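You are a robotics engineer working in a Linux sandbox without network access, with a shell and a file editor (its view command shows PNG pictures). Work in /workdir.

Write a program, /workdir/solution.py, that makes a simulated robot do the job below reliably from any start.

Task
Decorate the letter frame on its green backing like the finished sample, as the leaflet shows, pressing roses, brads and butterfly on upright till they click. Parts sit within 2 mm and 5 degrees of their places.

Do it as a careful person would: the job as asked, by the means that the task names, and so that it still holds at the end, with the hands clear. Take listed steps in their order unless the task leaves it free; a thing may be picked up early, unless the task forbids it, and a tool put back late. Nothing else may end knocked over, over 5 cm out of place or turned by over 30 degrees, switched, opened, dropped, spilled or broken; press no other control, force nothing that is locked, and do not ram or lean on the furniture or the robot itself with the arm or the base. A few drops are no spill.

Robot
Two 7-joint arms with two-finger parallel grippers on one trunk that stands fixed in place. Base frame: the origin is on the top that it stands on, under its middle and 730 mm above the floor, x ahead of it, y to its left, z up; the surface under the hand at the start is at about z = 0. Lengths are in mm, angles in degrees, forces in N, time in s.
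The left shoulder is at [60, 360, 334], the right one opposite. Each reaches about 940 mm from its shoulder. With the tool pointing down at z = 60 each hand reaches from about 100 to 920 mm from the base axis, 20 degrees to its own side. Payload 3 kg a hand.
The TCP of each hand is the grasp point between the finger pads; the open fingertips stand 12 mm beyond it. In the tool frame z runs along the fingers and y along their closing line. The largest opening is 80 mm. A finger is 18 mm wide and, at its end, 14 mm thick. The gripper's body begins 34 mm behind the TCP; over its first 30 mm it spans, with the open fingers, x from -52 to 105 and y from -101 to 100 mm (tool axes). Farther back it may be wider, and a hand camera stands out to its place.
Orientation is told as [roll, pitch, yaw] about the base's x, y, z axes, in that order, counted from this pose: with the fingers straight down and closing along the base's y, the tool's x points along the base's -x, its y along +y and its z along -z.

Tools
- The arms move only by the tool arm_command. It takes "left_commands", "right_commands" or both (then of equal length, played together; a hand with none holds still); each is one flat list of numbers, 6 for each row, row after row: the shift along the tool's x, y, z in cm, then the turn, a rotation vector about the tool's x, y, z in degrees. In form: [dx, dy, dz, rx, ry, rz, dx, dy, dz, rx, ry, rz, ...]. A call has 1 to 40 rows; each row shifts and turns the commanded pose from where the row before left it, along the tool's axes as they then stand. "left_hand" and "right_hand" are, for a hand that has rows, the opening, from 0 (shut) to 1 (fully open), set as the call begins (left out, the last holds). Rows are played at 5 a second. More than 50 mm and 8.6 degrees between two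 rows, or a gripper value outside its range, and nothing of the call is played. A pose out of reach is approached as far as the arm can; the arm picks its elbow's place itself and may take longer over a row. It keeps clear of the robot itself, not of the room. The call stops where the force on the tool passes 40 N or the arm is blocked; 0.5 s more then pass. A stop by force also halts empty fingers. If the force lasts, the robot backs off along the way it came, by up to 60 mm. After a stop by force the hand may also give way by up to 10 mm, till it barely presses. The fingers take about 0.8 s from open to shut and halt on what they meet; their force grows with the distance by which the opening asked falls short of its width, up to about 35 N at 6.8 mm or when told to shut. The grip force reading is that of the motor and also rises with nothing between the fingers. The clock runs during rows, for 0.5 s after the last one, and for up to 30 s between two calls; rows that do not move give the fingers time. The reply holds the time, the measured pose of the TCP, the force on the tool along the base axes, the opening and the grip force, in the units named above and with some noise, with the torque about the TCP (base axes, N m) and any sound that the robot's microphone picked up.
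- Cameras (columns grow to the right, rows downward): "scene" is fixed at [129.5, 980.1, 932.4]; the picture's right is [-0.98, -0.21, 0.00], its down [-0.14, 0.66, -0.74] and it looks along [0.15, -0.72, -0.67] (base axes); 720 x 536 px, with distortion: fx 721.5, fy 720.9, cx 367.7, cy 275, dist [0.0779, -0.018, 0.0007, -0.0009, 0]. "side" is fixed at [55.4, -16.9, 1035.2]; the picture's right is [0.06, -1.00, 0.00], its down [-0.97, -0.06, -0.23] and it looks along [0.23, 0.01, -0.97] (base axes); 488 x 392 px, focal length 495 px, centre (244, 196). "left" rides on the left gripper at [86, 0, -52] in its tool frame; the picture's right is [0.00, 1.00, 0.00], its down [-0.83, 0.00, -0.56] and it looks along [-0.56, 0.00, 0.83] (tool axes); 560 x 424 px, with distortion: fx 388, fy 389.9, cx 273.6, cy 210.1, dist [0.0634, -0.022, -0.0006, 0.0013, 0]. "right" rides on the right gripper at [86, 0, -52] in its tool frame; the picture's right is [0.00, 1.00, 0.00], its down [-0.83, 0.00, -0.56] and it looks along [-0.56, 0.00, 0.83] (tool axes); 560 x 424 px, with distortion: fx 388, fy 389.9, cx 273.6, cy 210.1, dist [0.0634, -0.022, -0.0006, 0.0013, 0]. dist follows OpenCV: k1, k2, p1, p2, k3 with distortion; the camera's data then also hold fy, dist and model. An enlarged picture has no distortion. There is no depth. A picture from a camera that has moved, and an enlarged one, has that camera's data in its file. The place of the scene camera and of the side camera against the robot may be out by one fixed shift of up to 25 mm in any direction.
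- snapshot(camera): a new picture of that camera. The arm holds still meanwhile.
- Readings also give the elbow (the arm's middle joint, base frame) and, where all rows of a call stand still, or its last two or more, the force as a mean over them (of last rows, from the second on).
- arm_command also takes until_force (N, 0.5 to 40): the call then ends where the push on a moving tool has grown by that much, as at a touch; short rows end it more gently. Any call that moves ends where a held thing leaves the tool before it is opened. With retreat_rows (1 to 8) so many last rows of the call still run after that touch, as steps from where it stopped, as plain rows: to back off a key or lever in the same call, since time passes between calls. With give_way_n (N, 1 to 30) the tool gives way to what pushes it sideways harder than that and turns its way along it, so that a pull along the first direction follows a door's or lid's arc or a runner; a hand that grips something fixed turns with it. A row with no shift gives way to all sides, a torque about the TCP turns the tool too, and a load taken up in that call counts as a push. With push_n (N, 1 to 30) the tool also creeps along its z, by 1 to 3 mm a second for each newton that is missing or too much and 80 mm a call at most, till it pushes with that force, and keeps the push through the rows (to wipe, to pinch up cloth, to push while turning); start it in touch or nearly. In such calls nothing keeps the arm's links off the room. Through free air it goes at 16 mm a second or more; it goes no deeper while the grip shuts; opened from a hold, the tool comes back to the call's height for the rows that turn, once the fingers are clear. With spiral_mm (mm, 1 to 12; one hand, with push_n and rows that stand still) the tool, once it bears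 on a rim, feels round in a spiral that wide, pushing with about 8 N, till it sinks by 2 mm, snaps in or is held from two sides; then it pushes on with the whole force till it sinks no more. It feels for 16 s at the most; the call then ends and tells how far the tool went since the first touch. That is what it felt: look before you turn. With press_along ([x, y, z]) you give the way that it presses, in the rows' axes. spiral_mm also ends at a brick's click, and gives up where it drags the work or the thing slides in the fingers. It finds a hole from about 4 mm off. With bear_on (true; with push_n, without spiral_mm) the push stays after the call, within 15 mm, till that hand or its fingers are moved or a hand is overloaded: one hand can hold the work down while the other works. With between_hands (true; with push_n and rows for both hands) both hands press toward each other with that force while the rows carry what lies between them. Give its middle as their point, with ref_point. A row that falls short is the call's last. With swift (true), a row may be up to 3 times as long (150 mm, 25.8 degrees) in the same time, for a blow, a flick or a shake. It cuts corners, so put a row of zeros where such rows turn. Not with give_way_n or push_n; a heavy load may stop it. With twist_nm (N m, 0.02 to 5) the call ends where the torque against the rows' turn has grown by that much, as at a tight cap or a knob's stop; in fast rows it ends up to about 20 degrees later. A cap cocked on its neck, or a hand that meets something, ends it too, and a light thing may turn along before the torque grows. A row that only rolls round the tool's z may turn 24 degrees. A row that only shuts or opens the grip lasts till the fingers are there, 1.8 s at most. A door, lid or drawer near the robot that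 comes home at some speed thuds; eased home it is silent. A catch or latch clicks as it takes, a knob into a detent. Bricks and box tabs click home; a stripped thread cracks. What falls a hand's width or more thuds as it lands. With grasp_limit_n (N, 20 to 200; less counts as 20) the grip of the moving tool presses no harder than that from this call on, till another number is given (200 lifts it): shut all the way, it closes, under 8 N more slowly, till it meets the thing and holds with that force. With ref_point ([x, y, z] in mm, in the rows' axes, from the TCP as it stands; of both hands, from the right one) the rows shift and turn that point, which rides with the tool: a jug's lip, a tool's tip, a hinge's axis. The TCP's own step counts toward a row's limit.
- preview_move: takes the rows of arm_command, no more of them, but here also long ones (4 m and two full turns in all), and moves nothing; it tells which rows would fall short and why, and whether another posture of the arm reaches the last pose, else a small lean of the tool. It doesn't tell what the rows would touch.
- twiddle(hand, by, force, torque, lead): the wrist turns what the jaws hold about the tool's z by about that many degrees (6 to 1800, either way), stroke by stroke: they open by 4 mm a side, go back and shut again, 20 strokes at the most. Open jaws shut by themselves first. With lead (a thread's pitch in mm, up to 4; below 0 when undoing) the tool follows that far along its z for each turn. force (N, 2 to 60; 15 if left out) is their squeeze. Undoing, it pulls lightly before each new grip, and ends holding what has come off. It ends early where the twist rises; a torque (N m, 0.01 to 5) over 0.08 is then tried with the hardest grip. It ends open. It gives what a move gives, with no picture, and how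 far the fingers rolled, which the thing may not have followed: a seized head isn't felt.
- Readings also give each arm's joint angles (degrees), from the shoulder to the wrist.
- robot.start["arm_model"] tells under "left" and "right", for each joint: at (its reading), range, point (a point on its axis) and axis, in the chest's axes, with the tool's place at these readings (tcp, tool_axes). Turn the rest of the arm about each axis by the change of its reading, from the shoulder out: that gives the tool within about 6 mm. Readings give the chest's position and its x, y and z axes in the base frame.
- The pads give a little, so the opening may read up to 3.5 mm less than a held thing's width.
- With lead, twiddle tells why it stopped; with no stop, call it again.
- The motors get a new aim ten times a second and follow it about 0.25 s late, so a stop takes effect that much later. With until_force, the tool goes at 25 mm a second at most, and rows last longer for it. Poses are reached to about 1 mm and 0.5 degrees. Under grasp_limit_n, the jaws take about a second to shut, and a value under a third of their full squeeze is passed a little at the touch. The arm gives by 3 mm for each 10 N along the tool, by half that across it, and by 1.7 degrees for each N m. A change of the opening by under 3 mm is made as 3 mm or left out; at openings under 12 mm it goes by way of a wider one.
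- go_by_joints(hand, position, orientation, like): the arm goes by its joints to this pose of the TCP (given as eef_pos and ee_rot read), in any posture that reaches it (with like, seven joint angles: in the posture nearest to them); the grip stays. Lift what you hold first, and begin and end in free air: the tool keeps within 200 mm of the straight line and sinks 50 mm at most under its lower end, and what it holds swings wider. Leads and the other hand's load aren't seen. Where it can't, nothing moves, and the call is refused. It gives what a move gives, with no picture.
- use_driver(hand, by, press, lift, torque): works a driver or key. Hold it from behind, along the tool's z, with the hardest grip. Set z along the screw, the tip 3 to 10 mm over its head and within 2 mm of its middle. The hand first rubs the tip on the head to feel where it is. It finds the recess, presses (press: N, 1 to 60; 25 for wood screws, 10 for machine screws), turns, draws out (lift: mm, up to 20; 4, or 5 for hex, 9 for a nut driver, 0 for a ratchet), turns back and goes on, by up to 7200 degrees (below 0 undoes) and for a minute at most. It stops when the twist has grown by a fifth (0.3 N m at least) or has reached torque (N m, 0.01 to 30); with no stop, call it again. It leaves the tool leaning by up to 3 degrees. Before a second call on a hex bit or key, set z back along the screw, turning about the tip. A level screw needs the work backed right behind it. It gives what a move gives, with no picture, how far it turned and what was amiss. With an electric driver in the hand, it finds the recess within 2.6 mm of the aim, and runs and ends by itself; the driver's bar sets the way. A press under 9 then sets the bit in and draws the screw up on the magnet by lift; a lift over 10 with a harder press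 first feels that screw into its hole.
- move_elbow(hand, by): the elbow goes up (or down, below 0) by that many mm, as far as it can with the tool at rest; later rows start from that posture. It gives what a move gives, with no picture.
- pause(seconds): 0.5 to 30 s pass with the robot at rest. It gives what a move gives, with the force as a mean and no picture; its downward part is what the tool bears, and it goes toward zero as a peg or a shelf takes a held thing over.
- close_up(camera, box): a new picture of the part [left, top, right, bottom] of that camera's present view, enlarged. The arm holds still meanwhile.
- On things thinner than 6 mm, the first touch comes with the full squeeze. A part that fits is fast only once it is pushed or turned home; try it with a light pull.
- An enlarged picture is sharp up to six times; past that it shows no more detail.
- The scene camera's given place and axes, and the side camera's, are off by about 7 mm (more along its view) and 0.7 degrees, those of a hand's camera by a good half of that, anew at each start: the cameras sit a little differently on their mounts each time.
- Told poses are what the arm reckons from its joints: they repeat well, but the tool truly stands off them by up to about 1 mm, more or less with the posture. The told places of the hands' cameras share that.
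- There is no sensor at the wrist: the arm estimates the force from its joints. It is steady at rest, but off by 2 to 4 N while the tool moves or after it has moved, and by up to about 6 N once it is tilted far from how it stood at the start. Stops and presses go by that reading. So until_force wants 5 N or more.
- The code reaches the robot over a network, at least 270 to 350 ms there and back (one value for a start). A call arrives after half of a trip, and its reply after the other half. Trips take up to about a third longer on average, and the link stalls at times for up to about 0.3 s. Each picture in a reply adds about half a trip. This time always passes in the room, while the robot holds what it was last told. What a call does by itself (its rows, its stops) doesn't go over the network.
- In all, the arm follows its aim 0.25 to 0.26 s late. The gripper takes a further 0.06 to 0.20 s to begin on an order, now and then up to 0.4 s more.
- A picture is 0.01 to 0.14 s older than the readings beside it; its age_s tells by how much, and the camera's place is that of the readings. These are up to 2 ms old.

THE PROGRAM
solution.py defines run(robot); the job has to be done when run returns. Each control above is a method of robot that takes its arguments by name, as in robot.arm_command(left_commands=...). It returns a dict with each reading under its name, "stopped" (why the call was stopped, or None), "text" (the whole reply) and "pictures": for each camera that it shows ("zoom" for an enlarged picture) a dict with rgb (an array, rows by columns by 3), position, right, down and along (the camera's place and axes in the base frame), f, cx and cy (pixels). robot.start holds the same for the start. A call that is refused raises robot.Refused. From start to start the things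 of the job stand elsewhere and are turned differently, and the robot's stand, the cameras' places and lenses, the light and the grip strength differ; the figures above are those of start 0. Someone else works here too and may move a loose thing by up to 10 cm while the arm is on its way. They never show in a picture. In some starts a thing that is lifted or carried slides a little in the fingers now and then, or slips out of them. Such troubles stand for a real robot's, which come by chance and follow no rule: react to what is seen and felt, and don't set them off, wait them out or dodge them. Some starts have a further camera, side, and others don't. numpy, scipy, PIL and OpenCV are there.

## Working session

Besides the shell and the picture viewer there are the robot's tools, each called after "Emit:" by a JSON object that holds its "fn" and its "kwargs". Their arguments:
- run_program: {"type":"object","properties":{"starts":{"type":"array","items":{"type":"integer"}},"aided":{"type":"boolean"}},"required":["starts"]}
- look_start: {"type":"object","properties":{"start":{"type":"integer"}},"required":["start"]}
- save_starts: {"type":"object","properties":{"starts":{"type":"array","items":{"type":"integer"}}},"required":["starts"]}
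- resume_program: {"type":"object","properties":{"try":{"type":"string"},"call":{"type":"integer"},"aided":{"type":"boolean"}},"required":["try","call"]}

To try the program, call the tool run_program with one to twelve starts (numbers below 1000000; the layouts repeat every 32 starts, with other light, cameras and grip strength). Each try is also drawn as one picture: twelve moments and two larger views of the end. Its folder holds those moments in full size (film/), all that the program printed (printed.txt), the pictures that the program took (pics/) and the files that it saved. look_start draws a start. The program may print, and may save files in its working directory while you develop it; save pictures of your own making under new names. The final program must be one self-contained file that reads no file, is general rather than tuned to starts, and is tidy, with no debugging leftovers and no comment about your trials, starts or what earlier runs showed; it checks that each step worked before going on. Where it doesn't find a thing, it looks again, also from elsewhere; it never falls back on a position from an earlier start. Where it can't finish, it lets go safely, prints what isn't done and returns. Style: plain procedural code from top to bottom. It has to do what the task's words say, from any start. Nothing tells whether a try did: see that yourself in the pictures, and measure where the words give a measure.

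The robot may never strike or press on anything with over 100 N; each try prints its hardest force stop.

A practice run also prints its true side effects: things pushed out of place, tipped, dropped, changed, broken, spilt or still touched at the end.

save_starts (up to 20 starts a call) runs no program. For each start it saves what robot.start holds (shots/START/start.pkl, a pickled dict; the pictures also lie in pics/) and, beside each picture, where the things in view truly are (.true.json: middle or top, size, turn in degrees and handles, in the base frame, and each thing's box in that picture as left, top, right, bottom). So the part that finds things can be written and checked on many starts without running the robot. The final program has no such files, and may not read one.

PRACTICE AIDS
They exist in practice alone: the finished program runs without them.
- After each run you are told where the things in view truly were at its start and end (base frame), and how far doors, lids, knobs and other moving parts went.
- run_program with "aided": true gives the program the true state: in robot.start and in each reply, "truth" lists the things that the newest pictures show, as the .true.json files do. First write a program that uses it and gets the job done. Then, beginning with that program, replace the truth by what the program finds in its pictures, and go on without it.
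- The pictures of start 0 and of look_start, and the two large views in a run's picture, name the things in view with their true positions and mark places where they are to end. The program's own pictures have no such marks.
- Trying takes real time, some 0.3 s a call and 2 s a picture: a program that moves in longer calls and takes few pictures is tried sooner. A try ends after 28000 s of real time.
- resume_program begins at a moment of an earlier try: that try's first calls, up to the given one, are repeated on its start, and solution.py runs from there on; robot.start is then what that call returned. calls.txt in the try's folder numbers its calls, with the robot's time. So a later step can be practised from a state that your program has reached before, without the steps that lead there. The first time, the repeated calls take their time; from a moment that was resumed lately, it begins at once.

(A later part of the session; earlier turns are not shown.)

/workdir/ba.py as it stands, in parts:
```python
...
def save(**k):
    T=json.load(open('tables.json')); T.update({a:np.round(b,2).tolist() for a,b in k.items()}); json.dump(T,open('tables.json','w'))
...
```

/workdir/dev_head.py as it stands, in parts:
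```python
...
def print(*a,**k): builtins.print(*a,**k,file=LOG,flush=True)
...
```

Emit:
{"fn": "run_program", "kwargs": {"starts": [449,450,455,456,459,460,463,467,472,474,477,479]}}

```text
start 449: the program ran to its end; ended at 1407 s after 787 calls; force stops 0; side effects: none; picture: runs/050_start449/film.png
truly, at the start (base frame, mm): crackled frame middle [370.0, 50.0, 17.0], turned -90.0 degrees; dotted letter middle [391.0, -369.0, 13.0], turned 93.0 degrees; curled swirl middle [160.0, -425.0, 8.0], turned -161.0 degrees; long swirl middle [427.0, -559.0, 8.0], turned -149.0 degrees; leaf collar middle [250.0, -413.0, 10.0], turned -67.0 degrees; leaf collar middle [276.0, -548.0, 10.0], turned 127.0 degrees; cream frame rose middle [166.0, -571.0, 11.0], turned -80.0 degrees; pink frame rose middle [461.0, -483.0, 16.0], turned 5.0 degrees; teal frame rose middle [179.0, -348.0, 15.0], turned -180.0 degrees; teal frame rose middle [350.0, -510.0, 15.0], turned 80.0 degrees; teal frame rose middle [160.0, -256.0, 11.0], turned -83.0 degrees; bronze butterfly middle [182.0, 135.0, 13.0], turned 159.0 degrees; brass letter brad middle [438.0, -85.0, 12.0], turned 88.0 degrees; steel letter brad middle [120.0, -147.0, 6.0], turned 120.0 degrees; steel letter brad middle [246.0, -74.0, 12.0], turned -97.0 degrees; pearl brad middle [217.0, 63.0, 14.0], turned -115.0 degrees
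truly, at the end (base frame, mm): crackled frame middle [351.0, -206.0, 25.0], turned -90.0 degrees; dotted letter middle [354.0, -206.0, 21.0], turned -90.0 degrees; curled swirl middle [421.0, -143.0, 27.0], turned -89.0 degrees; long swirl middle [290.0, -269.0, 27.0], turned -90.0 degrees; leaf collar middle [388.0, -267.0, 26.0], turned -162.0 degrees; leaf collar middle [327.0, -147.0, 26.0], turned -18.0 degrees; cream frame rose middle [325.0, -146.0, 41.0], turned -90.0 degrees; pink frame rose middle [391.0, -266.0, 40.0], turned -90.0 degrees; teal frame rose middle [346.0, -269.0, 31.0], turned -90.0 degrees; teal frame rose middle [372.0, -144.0, 31.0], turned -90.0 degrees; teal frame rose middle [273.0, -151.0, 31.0], turned -90.0 degrees; bronze butterfly middle [432.0, -206.0, 29.0], turned -91.0 degrees; brass letter brad middle [276.0, -186.0, 28.0], turned -91.0 degrees; steel letter brad middle [276.0, -210.0, 28.0], turned -89.0 degrees; steel letter brad middle [276.0, -234.0, 28.0], turned -90.0 degrees; pearl brad middle [440.0, -253.0, 30.0], turned -114.0 degrees
All parts are in place.

start 450: the program ran to its end; ended at 1476 s after 858 calls; force stops 0; side effects: none; picture: runs/050_start450/film.png
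truly, at the start (base frame, mm): crackled frame middle [395.0, 152.0, 17.0], turned -7.0 degrees; dotted letter middle [418.0, -270.0, 13.0], turned -98.0 degrees; curled swirl middle [462.0, -351.0, 11.0], turned -114.0 degrees; long swirl middle [431.0, -459.0, 10.0], turned -101.0 degrees; leaf collar middle [162.0, -85.0, 5.0], turned -39.0 degrees; leaf collar middle [265.0, -351.0, 10.0], turned -77.0 degrees; cream frame rose middle [275.0, -271.0, 16.0], turned 117.0 degrees; pink frame rose middle [360.0, -420.0, 16.0], turned 119.0 degrees; teal frame rose middle [208.0, -452.0, 15.0], turned 5.0 degrees; teal frame rose middle [322.0, -475.0, 9.0], turned -89.0 degrees; teal frame rose middle [155.0, -286.0, 10.0], turned -37.0 degrees; bronze butterfly middle [218.0, 268.0, 7.0], turned -82.0 degrees; brass letter brad middle [159.0, 198.0, 6.0], turned 39.0 degrees; steel letter brad middle [234.0, 98.0, 12.0], turned 130.0 degrees; steel letter brad middle [177.0, 77.0, 12.0], turned -117.0 degrees; pearl brad middle [257.0, 298.0, 7.0], turned -108.0 degrees
truly, at the end (base frame, mm): crackled frame middle [351.0, -106.0, 25.0], turned -90.0 degrees; dotted letter middle [354.0, -105.0, 21.0], turned -90.0 degrees; curled swirl middle [421.0, -43.0, 27.0], turned -90.0 degrees; long swirl middle [291.0, -168.0, 27.0], turned -90.0 degrees; leaf collar middle [326.0, -48.0, 26.0], turned -90.0 degrees; leaf collar middle [393.0, -167.0, 26.0], turned -18.0 degrees; cream frame rose middle [325.0, -46.0, 41.0], turned -91.0 degrees; pink frame rose middle [391.0, -166.0, 40.0], turned -90.0 degrees; teal frame rose middle [372.0, -44.0, 31.0], turned -90.0 degrees; teal frame rose middle [346.0, -169.0, 31.0], turned -90.0 degrees; teal frame rose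 middle [273.0, -51.0, 31.0], turned -90.0 degrees; bronze butterfly middle [433.0, -106.0, 29.0], turned -90.0 degrees; brass letter brad middle [276.0, -86.0, 28.0], turned -91.0 degrees; steel letter brad middle [276.0, -134.0, 28.0], turned -90.0 degrees; steel letter brad middle [276.0, -110.0, 28.0], turned -89.0 degrees; pearl brad middle [440.0, -153.0, 30.0], turned 134.0 degrees
Setback: the collar does not show as it should
Setback: the fingers did not close on the teal rose as they should
All parts are in place.

start 455: the program ran to its end; ended at 1344 s after 775 calls; force stops 0; side effects: none; picture: runs/050_start455/film.png
truly, at the start (base frame, mm): crackled frame middle [365.0, 452.0, 17.0], turned -33.0 degrees; dotted letter middle [418.0, -70.0, 13.0], turned -98.0 degrees; curled swirl middle [436.0, -149.0, 11.0], turned -78.0 degrees; long swirl middle [395.0, -244.0, 11.0], turned 165.0 degrees; leaf collar middle [293.0, -80.0, 10.0], turned -25.0 degrees; leaf collar middle [312.0, -200.0, 10.0], turned 47.0 degrees; cream frame rose middle [213.0, -169.0, 16.0], turned 106.0 degrees; pink frame rose middle [159.0, -273.0, 10.0], turned 112.0 degrees; teal frame rose middle [179.0, 82.0, 15.0], turned 69.0 degrees; teal frame rose middle [183.0, 23.0, 15.0], turned -46.0 degrees; teal frame rose middle [156.0, -98.0, 10.0], turned -26.0 degrees; bronze butterfly middle [180.0, 448.0, 13.0], turned -179.0 degrees; brass letter brad middle [185.0, -23.0, 12.0], turned -32.0 degrees; steel letter brad middle [204.0, 293.0, 12.0], turned -53.0 degrees; steel letter brad middle [214.0, 189.0, 12.0], turned 52.0 degrees; pearl brad middle [512.0, 76.0, 8.0], turned -160.0 degrees
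truly, at the end (base frame, mm): crackled frame middle [351.0, 96.0, 25.0], turned -90.0 degrees; dotted letter middle [353.0, 96.0, 21.0], turned -90.0 degrees; curled swirl middle [421.0, 158.0, 27.0], turned -90.0 degrees; long swirl middle [291.0, 33.0, 27.0], turned -90.0 degrees; leaf collar middle [327.0, 155.0, 26.0], turned -18.0 degrees; leaf collar middle [390.0, 38.0, 26.0], turned 126.0 degrees; cream frame rose middle [325.0, 156.0, 41.0], turned -91.0 degrees; pink frame rose middle [391.0, 36.0, 40.0], turned -90.0 degrees; teal frame rose middle [372.0, 158.0, 31.0], turned -90.0 degrees; teal frame rose middle [346.0, 33.0, 31.0], turned -90.0 degrees; teal frame rose middle [273.0, 151.0, 31.0], turned -90.0 degrees; bronze butterfly middle [433.0, 96.0, 29.0], turned -91.0 degrees; brass letter brad middle [276.0, 116.0, 28.0], turned -90.0 degrees; steel letter brad middle [276.0, 92.0, 28.0], turned -89.0 degrees; steel letter brad middle [276.0, 68.0, 28.0], turned -89.0 degrees; pearl brad middle [440.0, 49.0, 30.0], turned -147.0 degrees
Setback: the butterfly does not show as it should
Setback: the fingers did not get down to the pearl
All parts are in place.

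start 456: the program ran to its end; ended at 1434 s after 810 calls; force stops 0; side effects: none; picture: runs/050_start456/film.png
truly, at the start (base frame, mm): crackled frame middle [173.0, 158.0, 15.0], turned 95.0 degrees; dotted letter middle [418.0, -370.0, 13.0], turned -98.0 degrees; curled swirl middle [444.0, -489.0, 11.0], turned -42.0 degrees; long swirl middle [196.0, -532.0, 11.0], turned -89.0 degrees; leaf collar middle [316.0, -418.0, 10.0], turned -119.0 degrees; leaf collar middle [167.0, -164.0, 9.0], turned 70.0 degrees; cream frame rose middle [292.0, -501.0, 16.0], turned 35.0 degrees; pink frame rose middle [203.0, -280.0, 16.0], turned 160.0 degrees; teal frame rose middle [317.0, -321.0, 15.0], turned -89.0 degrees; teal frame rose middle [204.0, -228.0, 15.0], turned 2.0 degrees; teal frame rose middle [174.0, -470.0, 15.0], turned 86.0 degrees; bronze butterfly middle [223.0, -47.0, 13.0], turned -116.0 degrees; brass letter brad middle [191.0, -107.0, 12.0], turned 106.0 degrees; steel letter brad middle [293.0, -66.0, 12.0], turned -33.0 degrees; steel letter brad middle [234.0, 33.0, 12.0], turned -44.0 degrees; pearl brad middle [159.0, -44.0, 8.0], turned -3.0 degrees
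truly, at the end (base frame, mm): crackled frame middle [350.0, -206.0, 25.0], turned -90.0 degrees; dotted letter middle [353.0, -206.0, 21.0], turned -90.0 degrees; curled swirl middle [420.0, -143.0, 27.0], turned -90.0 degrees; long swirl middle [290.0, -268.0, 27.0], turned -90.0 degrees; leaf collar middle [389.0, -264.0, 26.0], turned 126.0 degrees; leaf collar middle [327.0, -146.0, 26.0], turned -17.0 degrees; cream frame rose middle [324.0, -146.0, 41.0], turned -91.0 degrees; pink frame rose middle [390.0, -266.0, 40.0], turned -90.0 degrees; teal frame rose middle [345.0, -269.0, 31.0], turned -90.0 degrees; teal frame rose middle [371.0, -144.0, 31.0], turned -90.0 degrees; teal frame rose middle [272.0, -151.0, 31.0], turned -90.0 degrees; bronze butterfly middle [432.0, -206.0, 29.0], turned -90.0 degrees; brass letter brad middle [275.0, -186.0, 28.0], turned -90.0 degrees; steel letter brad middle [275.0, -210.0, 28.0], turned -88.0 degrees; steel letter brad middle [275.0, -234.0, 28.0], turned -88.0 degrees; pearl brad middle [439.0, -253.0, 30.0], turned -122.0 degrees
Setback: the pearl has slipped out of the fingers
Setback: the teal rose is not where it was seen
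Setback: the teal rose has slipped out of the fingers
All parts are in place.

start 459: the program ran to its end; ended at 1338 s after 774 calls; force stops 0; side effects: none; picture: runs/050_start459/film.png
truly, at the start (base frame, mm): crackled frame middle [379.0, 170.0, 17.0], turned 178.0 degrees; dotted letter middle [418.0, -270.0, 13.0], turned -98.0 degrees; curled swirl middle [469.0, -344.0, 11.0], turned 95.0 degrees; long swirl middle [423.0, -471.0, 9.0], turned 28.0 degrees; leaf collar middle [310.0, -272.0, 10.0], turned -90.0 degrees; leaf collar middle [311.0, -357.0, 10.0], turned -65.0 degrees; cream frame rose middle [398.0, -383.0, 16.0], turned 133.0 degrees; pink frame rose middle [214.0, -464.0, 16.0], turned -64.0 degrees; teal frame rose middle [229.0, -345.0, 15.0], turned -136.0 degrees; teal frame rose middle [156.0, -122.0, 10.0], turned -149.0 degrees; teal frame rose middle [156.0, -232.0, 10.0], turned 155.0 degrees; bronze butterfly middle [217.0, 71.0, 13.0], turned 145.0 degrees; brass letter brad middle [197.0, -59.0, 12.0], turned -74.0 degrees; steel letter brad middle [342.0, 26.0, 12.0], turned 105.0 degrees; steel letter brad middle [58.0, -53.0, 6.0], turned -176.0 degrees; pearl brad middle [164.0, 269.0, 8.0], turned -150.0 degrees
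truly, at the end (base frame, mm): crackled frame middle [351.0, -105.0, 25.0], turned -90.0 degrees; dotted letter middle [354.0, -105.0, 21.0], turned -90.0 degrees; curled swirl middle [421.0, -43.0, 27.0], turned -90.0 degrees; long swirl middle [291.0, -167.0, 27.0], turned -90.0 degrees; leaf collar middle [326.0, -47.0, 26.0], turned -89.0 degrees; leaf collar middle [393.0, -165.0, 26.0], turned -17.0 degrees; cream frame rose middle [325.0, -45.0, 41.0], turned -90.0 degrees; pink frame rose middle [391.0, -165.0, 40.0], turned -90.0 degrees; teal frame rose middle [372.0, -43.0, 31.0], turned -90.0 degrees; teal frame rose middle [273.0, -50.0, 31.0], turned -90.0 degrees; teal frame rose middle [346.0, -168.0, 31.0], turned -90.0 degrees; bronze butterfly middle [433.0, -105.0, 29.0], turned -90.0 degrees; brass letter brad middle [276.0, -85.0, 28.0], turned -90.0 degrees; steel letter brad middle [276.0, -133.0, 28.0], turned -90.0 degrees; steel letter brad middle [276.0, -109.0, 28.0], turned -88.0 degrees; pearl brad middle [440.0, -152.0, 30.0], turned -146.0 degrees
Setback: the pearl is not where it was seen
All parts are in place.

start 460: the program ran to its end; ended at 1537 s after 884 calls; force stops 0; side effects: none; picture: runs/050_start460/film.png
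truly, at the start (base frame, mm): crackled frame middle [408.0, 55.0, 17.0], turned -5.0 degrees; dotted letter middle [418.0, -370.0, 13.0], turned -98.0 degrees; curled swirl middle [436.0, -449.0, 11.0], turned -78.0 degrees; long swirl middle [428.0, -521.0, 11.0], turned -100.0 degrees; leaf collar middle [323.0, -550.0, 10.0], turned -122.0 degrees; leaf collar middle [311.0, -457.0, 10.0], turned -65.0 degrees; cream frame rose middle [182.0, -536.0, 16.0], turned -179.0 degrees; pink frame rose middle [184.0, -328.0, 16.0], turned 4.0 degrees; teal frame rose middle [377.0, -454.0, 15.0], turned 174.0 degrees; teal frame rose middle [160.0, -173.0, 9.0], turned 98.0 degrees; teal frame rose middle [220.0, -475.0, 15.0], turned 10.0 degrees; bronze butterfly middle [172.0, -66.0, 13.0], turned 167.0 degrees; brass letter brad middle [155.0, 102.0, 6.0], turned -142.0 degrees; steel letter brad middle [178.0, -227.0, 12.0], turned -12.0 degrees; steel letter brad middle [173.0, 167.0, 6.0], turned -14.0 degrees; pearl brad middle [185.0, -114.0, 14.0], turned 161.0 degrees
truly, at the end (base frame, mm): crackled frame middle [351.0, -207.0, 25.0], turned -90.0 degrees; dotted letter middle [353.0, -206.0, 21.0], turned -90.0 degrees; curled swirl middle [421.0, -145.0, 27.0], turned -90.0 degrees; long swirl middle [291.0, -269.0, 27.0], turned -90.0 degrees; leaf collar middle [327.0, -147.0, 26.0], turned -18.0 degrees; leaf collar middle [391.0, -269.0, 26.0], turned -90.0 degrees; cream frame rose middle [325.0, -147.0, 41.0], turned -91.0 degrees; pink frame rose middle [391.0, -267.0, 40.0], turned -90.0 degrees; teal frame rose middle [346.0, -270.0, 31.0], turned -90.0 degrees; teal frame rose middle [273.0, -152.0, 31.0], turned -90.0 degrees; teal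 frame rose middle [372.0, -145.0, 31.0], turned -90.0 degrees; bronze butterfly middle [433.0, -207.0, 29.0], turned -89.0 degrees; brass letter brad middle [276.0, -187.0, 28.0], turned -91.0 degrees; steel letter brad middle [276.0, -235.0, 28.0], turned -89.0 degrees; steel letter brad middle [276.0, -211.0, 28.0], turned -92.0 degrees; pearl brad middle [429.0, -277.0, 30.0], turned 33.0 degrees
Setback: the collar does not sit on its pegs
Setback: the arm would brush against the room
Setback: the cream rose has slipped out of the fingers
All parts are in place.

start 463: the program ran to its end; ended at 1668 s after 894 calls; force stops 0; side effects: none; picture: runs/050_start463/film.png
truly, at the start (base frame, mm): crackled frame middle [408.0, 134.0, 17.0], turned -3.0 degrees; dotted letter middle [380.0, -358.0, 13.0], turned 78.0 degrees; curled swirl middle [165.0, -283.0, 8.0], turned -170.0 degrees; long swirl middle [389.0, -448.0, 11.0], turned -114.0 degrees; leaf collar middle [182.0, -201.0, 10.0], turned 179.0 degrees; leaf collar middle [288.0, -454.0, 10.0], turned 177.0 degrees; cream frame rose middle [343.0, -578.0, 12.0], turned 71.0 degrees; pink frame rose middle [237.0, -524.0, 16.0], turned -150.0 degrees; teal frame rose middle [155.0, -117.0, 9.0], turned 131.0 degrees; teal frame rose middle [250.0, -368.0, 15.0], turned -15.0 degrees; teal frame rose middle [156.0, -457.0, 9.0], turned 75.0 degrees; bronze butterfly middle [161.0, 149.0, 8.0], turned 60.0 degrees; brass letter brad middle [214.0, -252.0, 12.0], turned 11.0 degrees; steel letter brad middle [285.0, 169.0, 6.0], turned -13.0 degrees; steel letter brad middle [157.0, 71.0, 6.0], turned 71.0 degrees; pearl brad middle [483.0, -166.0, 14.0], turned 62.0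 degrees
truly, at the end (base frame, mm): crackled frame middle [351.0, -206.0, 25.0], turned -90.0 degrees; dotted letter middle [354.0, -206.0, 21.0], turned -90.0 degrees; curled swirl middle [421.0, -144.0, 27.0], turned -89.0 degrees; long swirl middle [290.0, -269.0, 27.0], turned -90.0 degrees; leaf collar middle [324.0, -144.0, 26.0], turned 126.0 degrees; leaf collar middle [389.0, -267.0, 26.0], turned -163.0 degrees; cream frame rose middle [325.0, -146.0, 41.0], turned -90.0 degrees; pink frame rose middle [391.0, -266.0, 40.0], turned -90.0 degrees; teal frame rose middle [346.0, -269.0, 31.0], turned -90.0 degrees; teal frame rose middle [372.0, -144.0, 31.0], turned -90.0 degrees; teal frame rose middle [273.0, -151.0, 31.0], turned -90.0 degrees; bronze butterfly middle [433.0, -206.0, 29.0], turned -91.0 degrees; brass letter brad middle [276.0, -186.0, 28.0], turned -90.0 degrees; steel letter brad middle [276.0, -210.0, 28.0], turned -91.0 degrees; steel letter brad middle [276.0, -234.0, 28.0], turned -91.0 degrees; pearl brad middle [440.0, -253.0, 30.0], turned -55.0 degrees
Setback: there is no way to grip the curled swirl
All parts are in place.

start 467: the program ran to its end; ended at 1166 s after 676 calls; force stops 0; side effects: none; picture: runs/050_start467/film.png
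truly, at the start (base frame, mm): crackled frame middle [370.0, 350.0, 17.0], turned -90.0 degrees; dotted letter middle [428.0, -45.0, 13.0], turned -87.0 degrees; curled swirl middle [470.0, -169.0, 11.0], turned -148.0 degrees; long swirl middle [398.0, -258.0, 10.0], turned -129.0 degrees; leaf collar middle [280.0, -50.0, 10.0], turned 12.0 degrees; leaf collar middle [340.0, -130.0, 10.0], turned -146.0 degrees; cream frame rose middle [280.0, -264.0, 16.0], turned -88.0 degrees; pink frame rose middle [178.0, 27.0, 16.0], turned 67.0 degrees; teal frame rose middle [156.0, 96.0, 9.0], turned 90.0 degrees; teal frame rose middle [185.0, -193.0, 15.0], turned -155.0 degrees; teal frame rose middle [157.0, -24.0, 9.0], turned 171.0 degrees; bronze butterfly middle [160.0, 226.0, 8.0], turned 170.0 degrees; brass letter brad middle [210.0, 160.0, 12.0], turned -153.0 degrees; steel letter brad middle [447.0, 225.0, 12.0], turned 11.0 degrees; steel letter brad middle [326.0, 225.0, 12.0], turned -136.0 degrees; pearl brad middle [315.0, 469.0, 8.0], turned -80.0 degrees
truly, at the end (base frame, mm): crackled frame middle [351.0, 96.0, 25.0], turned -90.0 degrees; dotted letter middle [354.0, 96.0, 21.0], turned -90.0 degrees; curled swirl middle [421.0, 158.0, 27.0], turned -90.0 degrees; long swirl middle [291.0, 33.0, 27.0], turned -90.0 degrees; leaf collar middle [390.0, 38.0, 26.0], turned 127.0 degrees; leaf collar middle [322.0, 155.0, 26.0], turned -161.0 degrees; cream frame rose middle [325.0, 156.0, 41.0], turned -90.0 degrees; pink frame rose middle [391.0, 36.0, 40.0], turned -90.0 degrees; teal frame rose middle [273.0, 151.0, 31.0], turned -90.0 degrees; teal frame rose middle [346.0, 33.0, 31.0], turned -90.0 degrees; teal frame rose middle [372.0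, 158.0, 31.0], turned -90.0 degrees; bronze butterfly middle [433.0, 96.0, 29.0], turned -90.0 degrees; brass letter brad middle [276.0, 116.0, 28.0], turned -90.0 degrees; steel letter brad middle [276.0, 68.0, 28.0], turned -90.0 degrees; steel letter brad middle [276.0, 92.0, 28.0], turned -89.0 degrees; pearl brad middle [440.0, 49.0, 30.0], turned -160.0 degrees
Setback: the arm did not get to its place
All parts are in place.

start 472: the program ran to its end; ended at 1393 s after 794 calls; force stops 0; side effects: none; picture: runs/050_start472/film.png
truly, at the start (base frame, mm): crackled frame middle [347.0, 368.0, 16.0], turned 19.0 degrees; dotted letter middle [460.0, -174.0, 13.0], turned -5.0 degrees; curled swirl middle [438.0, -272.0, 11.0], turned 82.0 degrees; long swirl middle [431.0, -361.0, 9.0], turned 65.0 degrees; leaf collar middle [197.0, -345.0, 10.0], turned 153.0 degrees; leaf collar middle [310.0, -206.0, 10.0], turned -3.0 degrees; cream frame rose middle [345.0, -325.0, 16.0], turned -90.0 degrees; pink frame rose middle [295.0, -138.0, 16.0], turned 41.0 degrees; teal frame rose middle [217.0, -219.0, 15.0], turned -6.0 degrees; teal frame rose middle [171.0, -132.0, 15.0], turned 49.0 degrees; teal frame rose middle [287.0, -327.0, 15.0], turned 173.0 degrees; bronze butterfly middle [176.0, 293.0, 13.0], turned 24.0 degrees; brass letter brad middle [229.0, 213.0, 12.0], turned 81.0 degrees; steel letter brad middle [475.0, 144.0, 12.0], turned 5.0 degrees; steel letter brad middle [140.0, -9.0, 6.0], turned -52.0 degrees; pearl brad middle [486.0, 63.0, 14.0], turned 76.0 degrees
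truly, at the end (base frame, mm): crackled frame middle [351.0, -5.0, 25.0], turned -90.0 degrees; dotted letter middle [354.0, -5.0, 21.0], turned -90.0 degrees; curled swirl middle [421.0, 57.0, 27.0], turned -90.0 degrees; long swirl middle [290.0, -67.0, 27.0], turned -89.0 degrees; leaf collar middle [323.0, 57.0, 26.0], turned 126.0 degrees; leaf collar middle [392.0, -63.0, 26.0], turned 54.0 degrees; cream frame rose middle [325.0, 55.0, 41.0], turned -91.0 degrees; pink frame rose middle [391.0, -65.0, 40.0], turned -89.0 degrees; teal frame rose middle [372.0, 57.0, 31.0], turned -90.0 degrees; teal frame rose middle [273.0, 50.0, 31.0], turned -90.0 degrees; teal frame rose middle [346.0, -68.0, 31.0], turned -90.0 degrees; bronze butterfly middle [433.0, -5.0, 29.0], turned -90.0 degrees; brass letter brad middle [276.0, 15.0, 28.0], turned -90.0 degrees; steel letter brad middle [276.0, -9.0, 28.0], turned -90.0 degrees; steel letter brad middle [276.0, -33.0, 28.0], turned -91.0 degrees; pearl brad middle [440.0, -52.0, 30.0], turned 133.0 degrees
Setback: the curled swirl has slipped out of the fingers
Setback: the fingers did not close on the letter as they should
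Setback: the letter is not where it was seen
Setback: the butterfly has slipped out of the fingers
Setback: the pink rose has slipped out of the fingers
All parts are in place.

start 474: the program ran to its end; ended at 1332 s after 758 calls; force stops 0; side effects: none; picture: runs/050_start474/film.png
truly, at the start (base frame, mm): crackled frame middle [360.0, 448.0, 17.0], turned -86.0 degrees; dotted letter middle [418.0, -70.0, 13.0], turned -98.0 degrees; curled swirl middle [293.0, -85.0, 11.0], turned -66.0 degrees; long swirl middle [466.0, -225.0, 11.0], turned -27.0 degrees; leaf collar middle [185.0, -280.0, 5.0], turned -5.0 degrees; leaf collar middle [159.0, -117.0, 5.0], turned 20.0 degrees; cream frame rose middle [265.0, -179.0, 16.0], turned -10.0 degrees; pink frame rose middle [202.0, -29.0, 16.0], turned -172.0 degrees; teal frame rose middle [215.0, -191.0, 15.0], turned 116.0 degrees; teal frame rose middle [378.0, -286.0, 9.0], turned -88.0 degrees; teal frame rose middle [159.0, 45.0, 9.0], turned 87.0 degrees; bronze butterfly middle [180.0, 414.0, 13.0], turned -15.0 degrees; brass letter brad middle [237.0, 309.0, 12.0], turned -7.0 degrees; steel letter brad middle [203.0, 346.0, 12.0], turned -51.0 degrees; steel letter brad middle [413.0, 278.0, 12.0], turned -42.0 degrees; pearl brad middle [249.0, 222.0, 14.0], turned 37.0 degrees
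truly, at the end (base frame, mm): crackled frame middle [351.0, 95.0, 25.0], turned -90.0 degrees; dotted letter middle [354.0, 96.0, 21.0], turned -90.0 degrees; curled swirl middle [421.0, 157.0, 27.0], turned -90.0 degrees; long swirl middle [290.0, 33.0, 27.0], turned -89.0 degrees; leaf collar middle [324.0, 157.0, 26.0], turned 127.0 degrees; leaf collar middle [392.0, 38.0, 26.0], turned 55.0 degrees; cream frame rose middle [325.0, 155.0, 41.0], turned -89.0 degrees; pink frame rose middle [391.0, 35.0, 40.0], turned -90.0 degrees; teal frame rose middle [372.0, 157.0, 31.0], turned -90.0 degrees; teal frame rose middle [346.0, 32.0, 31.0], turned -90.0 degrees; teal frame rose middle [273.0, 150.0, 31.0], turned -90.0 degrees; bronze butterfly middle [432.0, 95.0, 29.0], turned -91.0 degrees; brass letter brad middle [276.0, 115.0, 28.0], turned -90.0 degrees; steel letter brad middle [276.0, 67.0, 28.0], turned -91.0 degrees; steel letter brad middle [276.0, 91.0, 28.0], turned -91.0 degrees; pearl brad middle [440.0, 48.0, 30.0], turned 46.0 degrees
All parts are in place.

start 477: the program ran to its end; ended at 1139 s after 696 calls; force stops 0; side effects: none; picture: runs/050_start477/film.png
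truly, at the start (base frame, mm): crackled frame middle [370.0, 150.0, 17.0], turned -90.0 degrees; dotted letter middle [418.0, -270.0, 13.0], turned -98.0 degrees; curled swirl middle [436.0, -349.0, 11.0], turned -78.0 degrees; long swirl middle [408.0, -458.0, 10.0], turned 158.0 degrees; leaf collar middle [308.0, -236.0, 10.0], turned 10.0 degrees; leaf collar middle [270.0, -353.0, 10.0], turned -29.0 degrees; cream frame rose middle [345.0, -425.0, 16.0], turned -90.0 degrees; pink frame rose middle [204.0, -182.0, 16.0], turned -142.0 degrees; teal frame rose middle [235.0, -417.0, 15.0], turned 171.0 degrees; teal frame rose middle [174.0, -300.0, 15.0], turned 87.0 degrees; teal frame rose middle [171.0, -114.0, 15.0], turned 19.0 degrees; bronze butterfly middle [181.0, 212.0, 13.0], turned 168.0 degrees; brass letter brad middle [174.0, -38.0, 12.0], turned -94.0 degrees; steel letter brad middle [156.0, 159.0, 6.0], turned -152.0 degrees; steel letter brad middle [232.0, 80.0, 12.0], turned 140.0 degrees; pearl brad middle [330.0, 270.0, 8.0], turned 20.0 degrees
truly, at the end (base frame, mm): crackled frame middle [351.0, -106.0, 25.0], turned -90.0 degrees; dotted letter middle [354.0, -105.0, 21.0], turned -90.0 degrees; curled swirl middle [421.0, -44.0, 27.0], turned -90.0 degrees; long swirl middle [290.0, -168.0, 27.0], turned -90.0 degrees; leaf collar middle [328.0, -46.0, 26.0], turned -17.0 degrees; leaf collar middle [393.0, -166.0, 26.0], turned -17.0 degrees; cream frame rose middle [325.0, -46.0, 41.0], turned -90.0 degrees; pink frame rose middle [391.0, -166.0, 40.0], turned -90.0 degrees; teal frame rose middle [372.0, -44.0, 31.0], turned -90.0 degrees; teal frame rose middle [346.0, -169.0, 31.0], turned -90.0 degrees; teal frame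 rose middle [273.0, -50.0, 31.0], turned -90.0 degrees; bronze butterfly middle [433.0, -106.0, 29.0], turned -90.0 degrees; brass letter brad middle [276.0, -85.0, 28.0], turned -90.0 degrees; steel letter brad middle [276.0, -109.0, 28.0], turned -90.0 degrees; steel letter brad middle [276.0, -133.0, 28.0], turned -91.0 degrees; pearl brad middle [440.0, -153.0, 30.0], turned -17.0 degrees
Setback: the long swirl does not show as it should
All parts are in place.

start 479: the program ran to its end; ended at 1462 s after 871 calls; force stops 0; side effects: none; picture: runs/050_start479/film.png
truly, at the start (base frame, mm): crackled frame middle [335.0, 176.0, 17.0], turned -80.0 degrees; dotted letter middle [418.0, -270.0, 13.0], turned -98.0 degrees; curled swirl middle [436.0, -349.0, 11.0], turned -78.0 degrees; long swirl middle [445.0, -416.0, 11.0], turned -96.0 degrees; leaf collar middle [310.0, -272.0, 10.0], turned -90.0 degrees; leaf collar middle [299.0, -344.0, 10.0], turned -60.0 degrees; cream frame rose middle [345.0, -425.0, 16.0], turned -90.0 degrees; pink frame rose middle [188.0, -456.0, 16.0], turned -14.0 degrees; teal frame rose middle [199.0, -299.0, 15.0], turned -104.0 degrees; teal frame rose middle [325.0, -478.0, 10.0], turned 128.0 degrees; teal frame rose middle [208.0, -407.0, 15.0], turned -138.0 degrees; bronze butterfly middle [156.0, 215.0, 7.0], turned -16.0 degrees; brass letter brad middle [173.0, -223.0, 12.0], turned -115.0 degrees; steel letter brad middle [250.0, 31.0, 12.0], turned -147.0 degrees; steel letter brad middle [211.0, -120.0, 12.0], turned -128.0 degrees; pearl brad middle [129.0, 9.0, 7.0], turned -100.0 degrees
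truly, at the end (base frame, mm): crackled frame middle [350.0, -105.0, 25.0], turned -90.0 degrees; dotted letter middle [354.0, -105.0, 21.0], turned -90.0 degrees; curled swirl middle [420.0, -43.0, 27.0], turned -90.0 degrees; long swirl middle [289.0, -168.0, 27.0], turned -89.0 degrees; leaf collar middle [392.0, -166.0, 26.0], turned -18.0 degrees; leaf collar middle [324.0, -48.0, 26.0], turned -89.0 degrees; cream frame rose middle [324.0, -45.0, 41.0], turned -89.0 degrees; pink frame rose middle [390.0, -165.0, 40.0], turned -90.0 degrees; teal frame rose middle [345.0, -168.0, 31.0], turned -90.0 degrees; teal frame rose middle [272.0, -50.0, 31.0], turned -90.0 degrees; teal frame rose middle [371.0, -43.0, 31.0], turned -90.0 degrees; bronze butterfly middle [432.0, -105.0, 29.0], turned -90.0 degrees; brass letter brad middle [275.0, -85.0, 28.0], turned -90.0 degrees; steel letter brad middle [275.0, -133.0, 28.0], turned -90.0 degrees; steel letter brad middle [275.0, -109.0, 28.0], turned -91.0 degrees; pearl brad middle [439.0, -152.0, 30.0], turned 88.0 degrees
Setback: the arm would brush against the room
Setback: the arm would brush against the room
Setback: the collar has missed its peg
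Setback: there is no settled way to grip the pearl
Setback: the arm did not get to its place
All parts are in place.
```

```bash
cd /workdir; cmp solution.py final_v2.py && cmp solution.py runs/050_start479/solution.py && echo same; grep -n "open(\|pickle\|import os\|truth\|DEV\|print(" solution.py | cut -c1-140; awk 'length>140{print FILENAME": "FNR" "length}' solution.py; ls runs/050_start449/film | tail -3; python3 - <<'EOF'
import cv2,glob
for f in sorted(glob.glob('runs/050_start449/film/*'))[-2:]+['runs/050_start449/film.png']: print(f,cv2.imread(f).shape)
EOF
grep -c slipped runs/050_*/printed.txt
```

```text
same
559:                print(f"Trying another viewpoint: {trouble}")
1197:            print(f"Looking for the backing again: {trouble}")
1210:            print(f"One view of the backing is left out: {trouble}")
1256:def footprint(part, centre):
1268:    first, second = footprint(a, a.p), footprint(b, a.p)
1287:def in_the_open(job, point):
1328:        if part and in_the_open(job, middle_of(part)) and (clear or not on_work(job, point)):
1337:        print(f"One look over the table is left out: {trouble}")
2232:            print(f"Setback: {trouble}")
2314:            print(f"Setback: {trouble}")
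2364:    print("Not done: " + "; ".join(flaws) if flaws else "All parts are in place.")
solution.py: 786 141
solution.py: 788 158
solution.py: 1727 145
solution.py: 1728 145
09_1023s.png
10_1262s.png
11_1407s.png
runs/050_start449/film/10_1262s.png (400, 640, 3)
runs/050_start449/film/11_1407s.png (400, 640, 3)
runs/050_start449/film.png (1000, 1280, 3)
runs/050_start449/printed.txt:0
runs/050_start450/printed.txt:0
runs/050_start455/printed.txt:0
runs/050_start456/printed.txt:2
runs/050_start459/printed.txt:0
runs/050_start460/printed.txt:1
runs/050_start463/printed.txt:0
runs/050_start467/printed.txt:0
runs/050_start472/printed.txt:3
runs/050_start474/printed.txt:0
runs/050_start477/printed.txt:0
runs/050_start479/printed.txt:0
```

View /workdir/runs/050_start479/film.png

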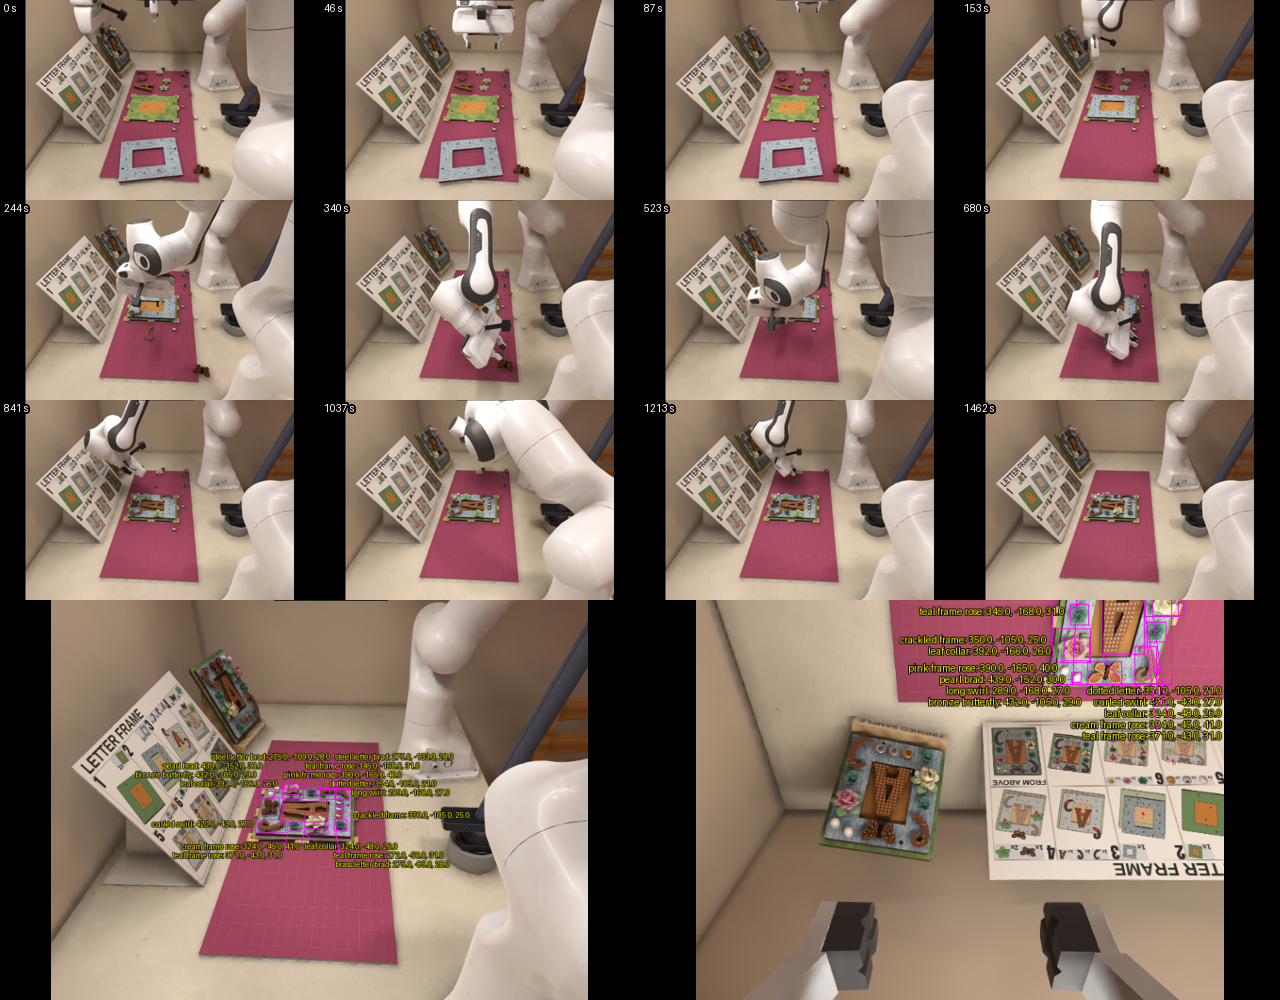

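```bash
cd /workdir && cmp solution.py final_v2.py && echo same && wc -l solution.py && python3 -m py_compile solution.py && echo compiles; ls -d runs/050_*; ls runs/050_start479; ls runs/050_start479/film; ls runs/050_start479/pics | tail -8; for d in runs/050_*; do echo "$d: $(tail -1 $d/printed.txt)"; done; grep -nE "open\(|np\.load|imread|imwrite|pickle|truth" solution.py | head
```

```text
same
2364 solution.py
compiles
runs/050_start449
runs/050_start450
runs/050_start455
runs/050_start456
runs/050_start459
runs/050_start460
runs/050_start463
runs/050_start467
runs/050_start472
runs/050_start474
runs/050_start477
runs/050_start479
calls.txt
film
film.png
pics
printed.txt
solution.py
00_0s.png
01_46s.png
02_87s.png
03_153s.png
04_244s.png
05_340s.png
06_523s.png
07_680s.png
08_841s.png
09_1037s.png
10_1213s.png
11_1462s.png
928_zoom.json
928_zoom.png
929_zoom.json
929_zoom.png
932_zoom.json
932_zoom.png
933_zoom.json
933_zoom.png
runs/050_start449: All parts are in place.
runs/050_start450: All parts are in place.
runs/050_start455: All parts are in place.
runs/050_start456: All parts are in place.
runs/050_start459: All parts are in place.
runs/050_start460: All parts are in place.
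runs/050_start463: All parts are in place.
runs/050_start467: All parts are in place.
runs/050_start472: All parts are in place.
runs/050_start474: All parts are in place.
runs/050_start477: All parts are in place.
runs/050_start479: All parts are in place.
1287:def in_the_open(job, point):
1328:        if part and in_the_open(job, middle_of(part)) and (clear or not on_work(job, point)):
```

```bash
cd /workdir && python3 - <<'E'
from PIL import Image, ImageDraw
import glob
ds=sorted(glob.glob('runs/050_*'))
for d in ds:
    f=Image.open(d+'/film.png'); z=sorted(glob.glob(d+'/pics/*_zoom.png'))
    print(d,f.size,z[-1],Image.open(z[-1]).size, Image.open(sorted(glob.glob(d+'/film/11_*'))[0]).size)
W,H=480,400
M=Image.new('RGB',(4*W,3*H))
for i,d in enumerate(ds):
    z=sorted(glob.glob(d+'/pics/*_zoom.png'))
    im=Image.open(z[-1]).convert('RGB'); im.thumbnail((W,H))
    ImageDraw.Draw(im).text((4,4),d[-3:],fill=(255,0,0))
    M.paste(im,((i%4)*W,(i//4)*H))
M.save('/tmp/ends050.png')
E
```

```text
runs/050_start449 (1280, 1000) runs/050_start449/pics/847_zoom.png (560, 420) (640, 400)
runs/050_start450 (1280, 1000) runs/050_start450/pics/920_zoom.png (560, 420) (640, 400)
runs/050_start455 (1280, 1000) runs/050_start455/pics/834_zoom.png (560, 420) (640, 400)
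runs/050_start456 (1280, 1000) runs/050_start456/pics/873_zoom.png (560, 420) (640, 400)
runs/050_start459 (1280, 1000) runs/050_start459/pics/836_zoom.png (560, 420) (640, 400)
runs/050_start460 (1280, 1000) runs/050_start460/pics/949_zoom.png (560, 420) (640, 400)
runs/050_start463 (1280, 1000) runs/050_start463/pics/953_zoom.png (560, 420) (640, 400)
runs/050_start467 (1280, 1000) runs/050_start467/pics/732_zoom.png (560, 420) (640, 400)
runs/050_start472 (1280, 1000) runs/050_start472/pics/854_zoom.png (560, 420) (640, 400)
runs/050_start474 (1280, 1000) runs/050_start474/pics/816_zoom.png (560, 420) (640, 400)
runs/050_start477 (1280, 1000) runs/050_start477/pics/754_zoom.png (560, 420) (640, 400)
runs/050_start479 (1280, 1000) runs/050_start479/pics/933_zoom.png (560, 420) (640, 400)
```

View /tmp/ends050.png

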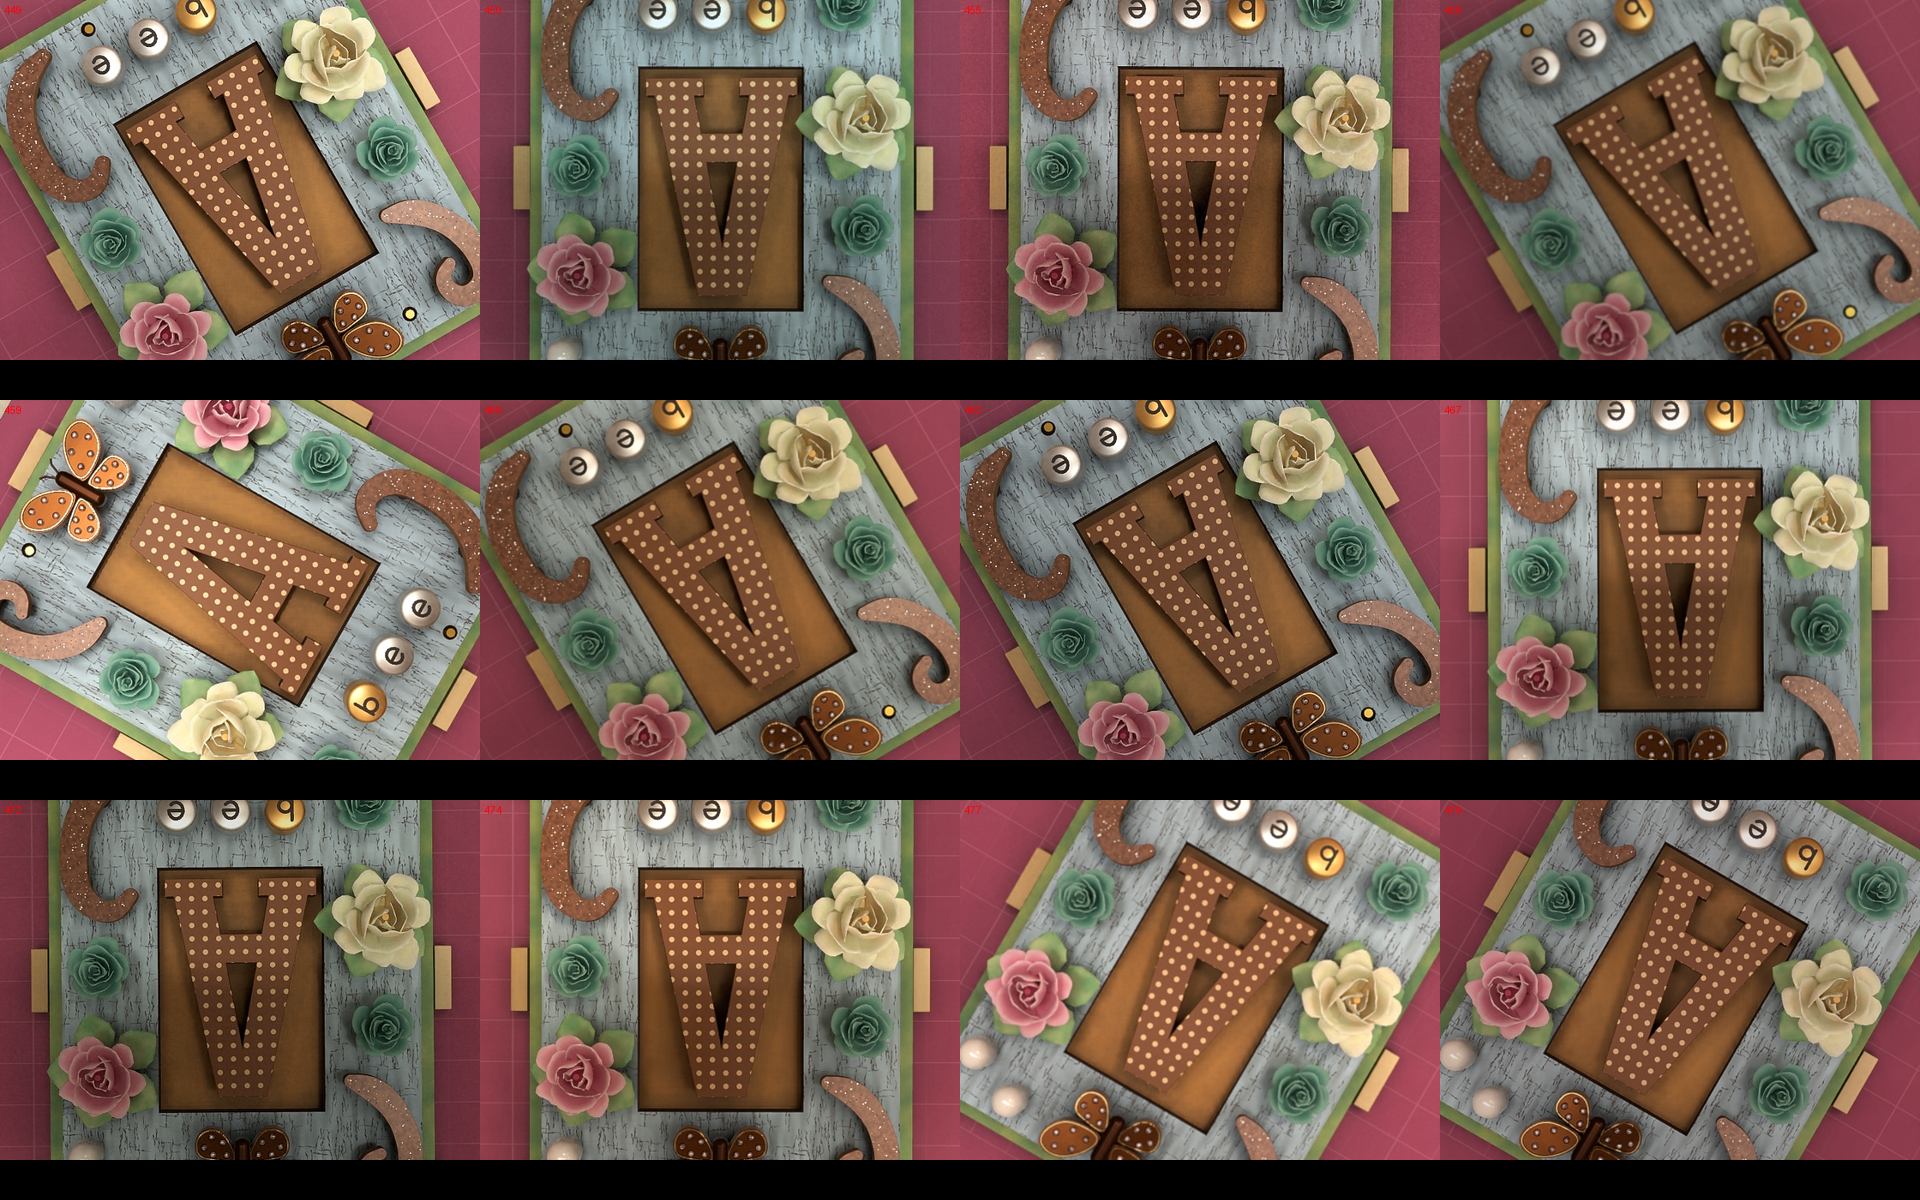

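```bash
cd /workdir && python3 - <<'E'
from PIL import Image, ImageDraw
import glob
ds=sorted(glob.glob('runs/050_*'))
for d in ds[:3]:
    print(d,[p.split('/')[-1] for p in sorted(glob.glob(d+'/pics/*.png'))[-10:]])
W,H=480,360
for k in (0,1):
    M=Image.new('RGB',(4*W,6*H//2+0)) if False else Image.new('RGB',(6*400,4*300))
    for j,d in enumerate(ds[6*k:6*k+6]):
        z=sorted(glob.glob(d+'/pics/*_zoom.png'))[-4:]
        for i,p in enumerate(z):
            im=Image.open(p).convert('RGB').resize((400,300))
            ImageDraw.Draw(im).text((4,4),d[-3:]+' '+p.split('/')[-1],fill=(255,255,0))
            M.paste(im,(j*400,i*300))
    M.save(f'/tmp/ends050_{k}.png')
E
```

```text
runs/050_start449 ['821_zoom.png', '823_zoom.png', '831_zoom.png', '833_zoom.png', '837_zoom.png', '838_zoom.png', '842_zoom.png', '843_zoom.png', '846_zoom.png', '847_zoom.png']
runs/050_start450 ['896_zoom.png', '898_zoom.png', '906_zoom.png', '908_zoom.png', '911_zoom.png', '912_zoom.png', '915_zoom.png', '916_zoom.png', '919_zoom.png', '920_zoom.png']
runs/050_start455 ['811_zoom.png', '813_zoom.png', '817_zoom.png', '819_zoom.png', '825_zoom.png', '826_zoom.png', '829_zoom.png', '830_zoom.png', '833_zoom.png', '834_zoom.png']
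```

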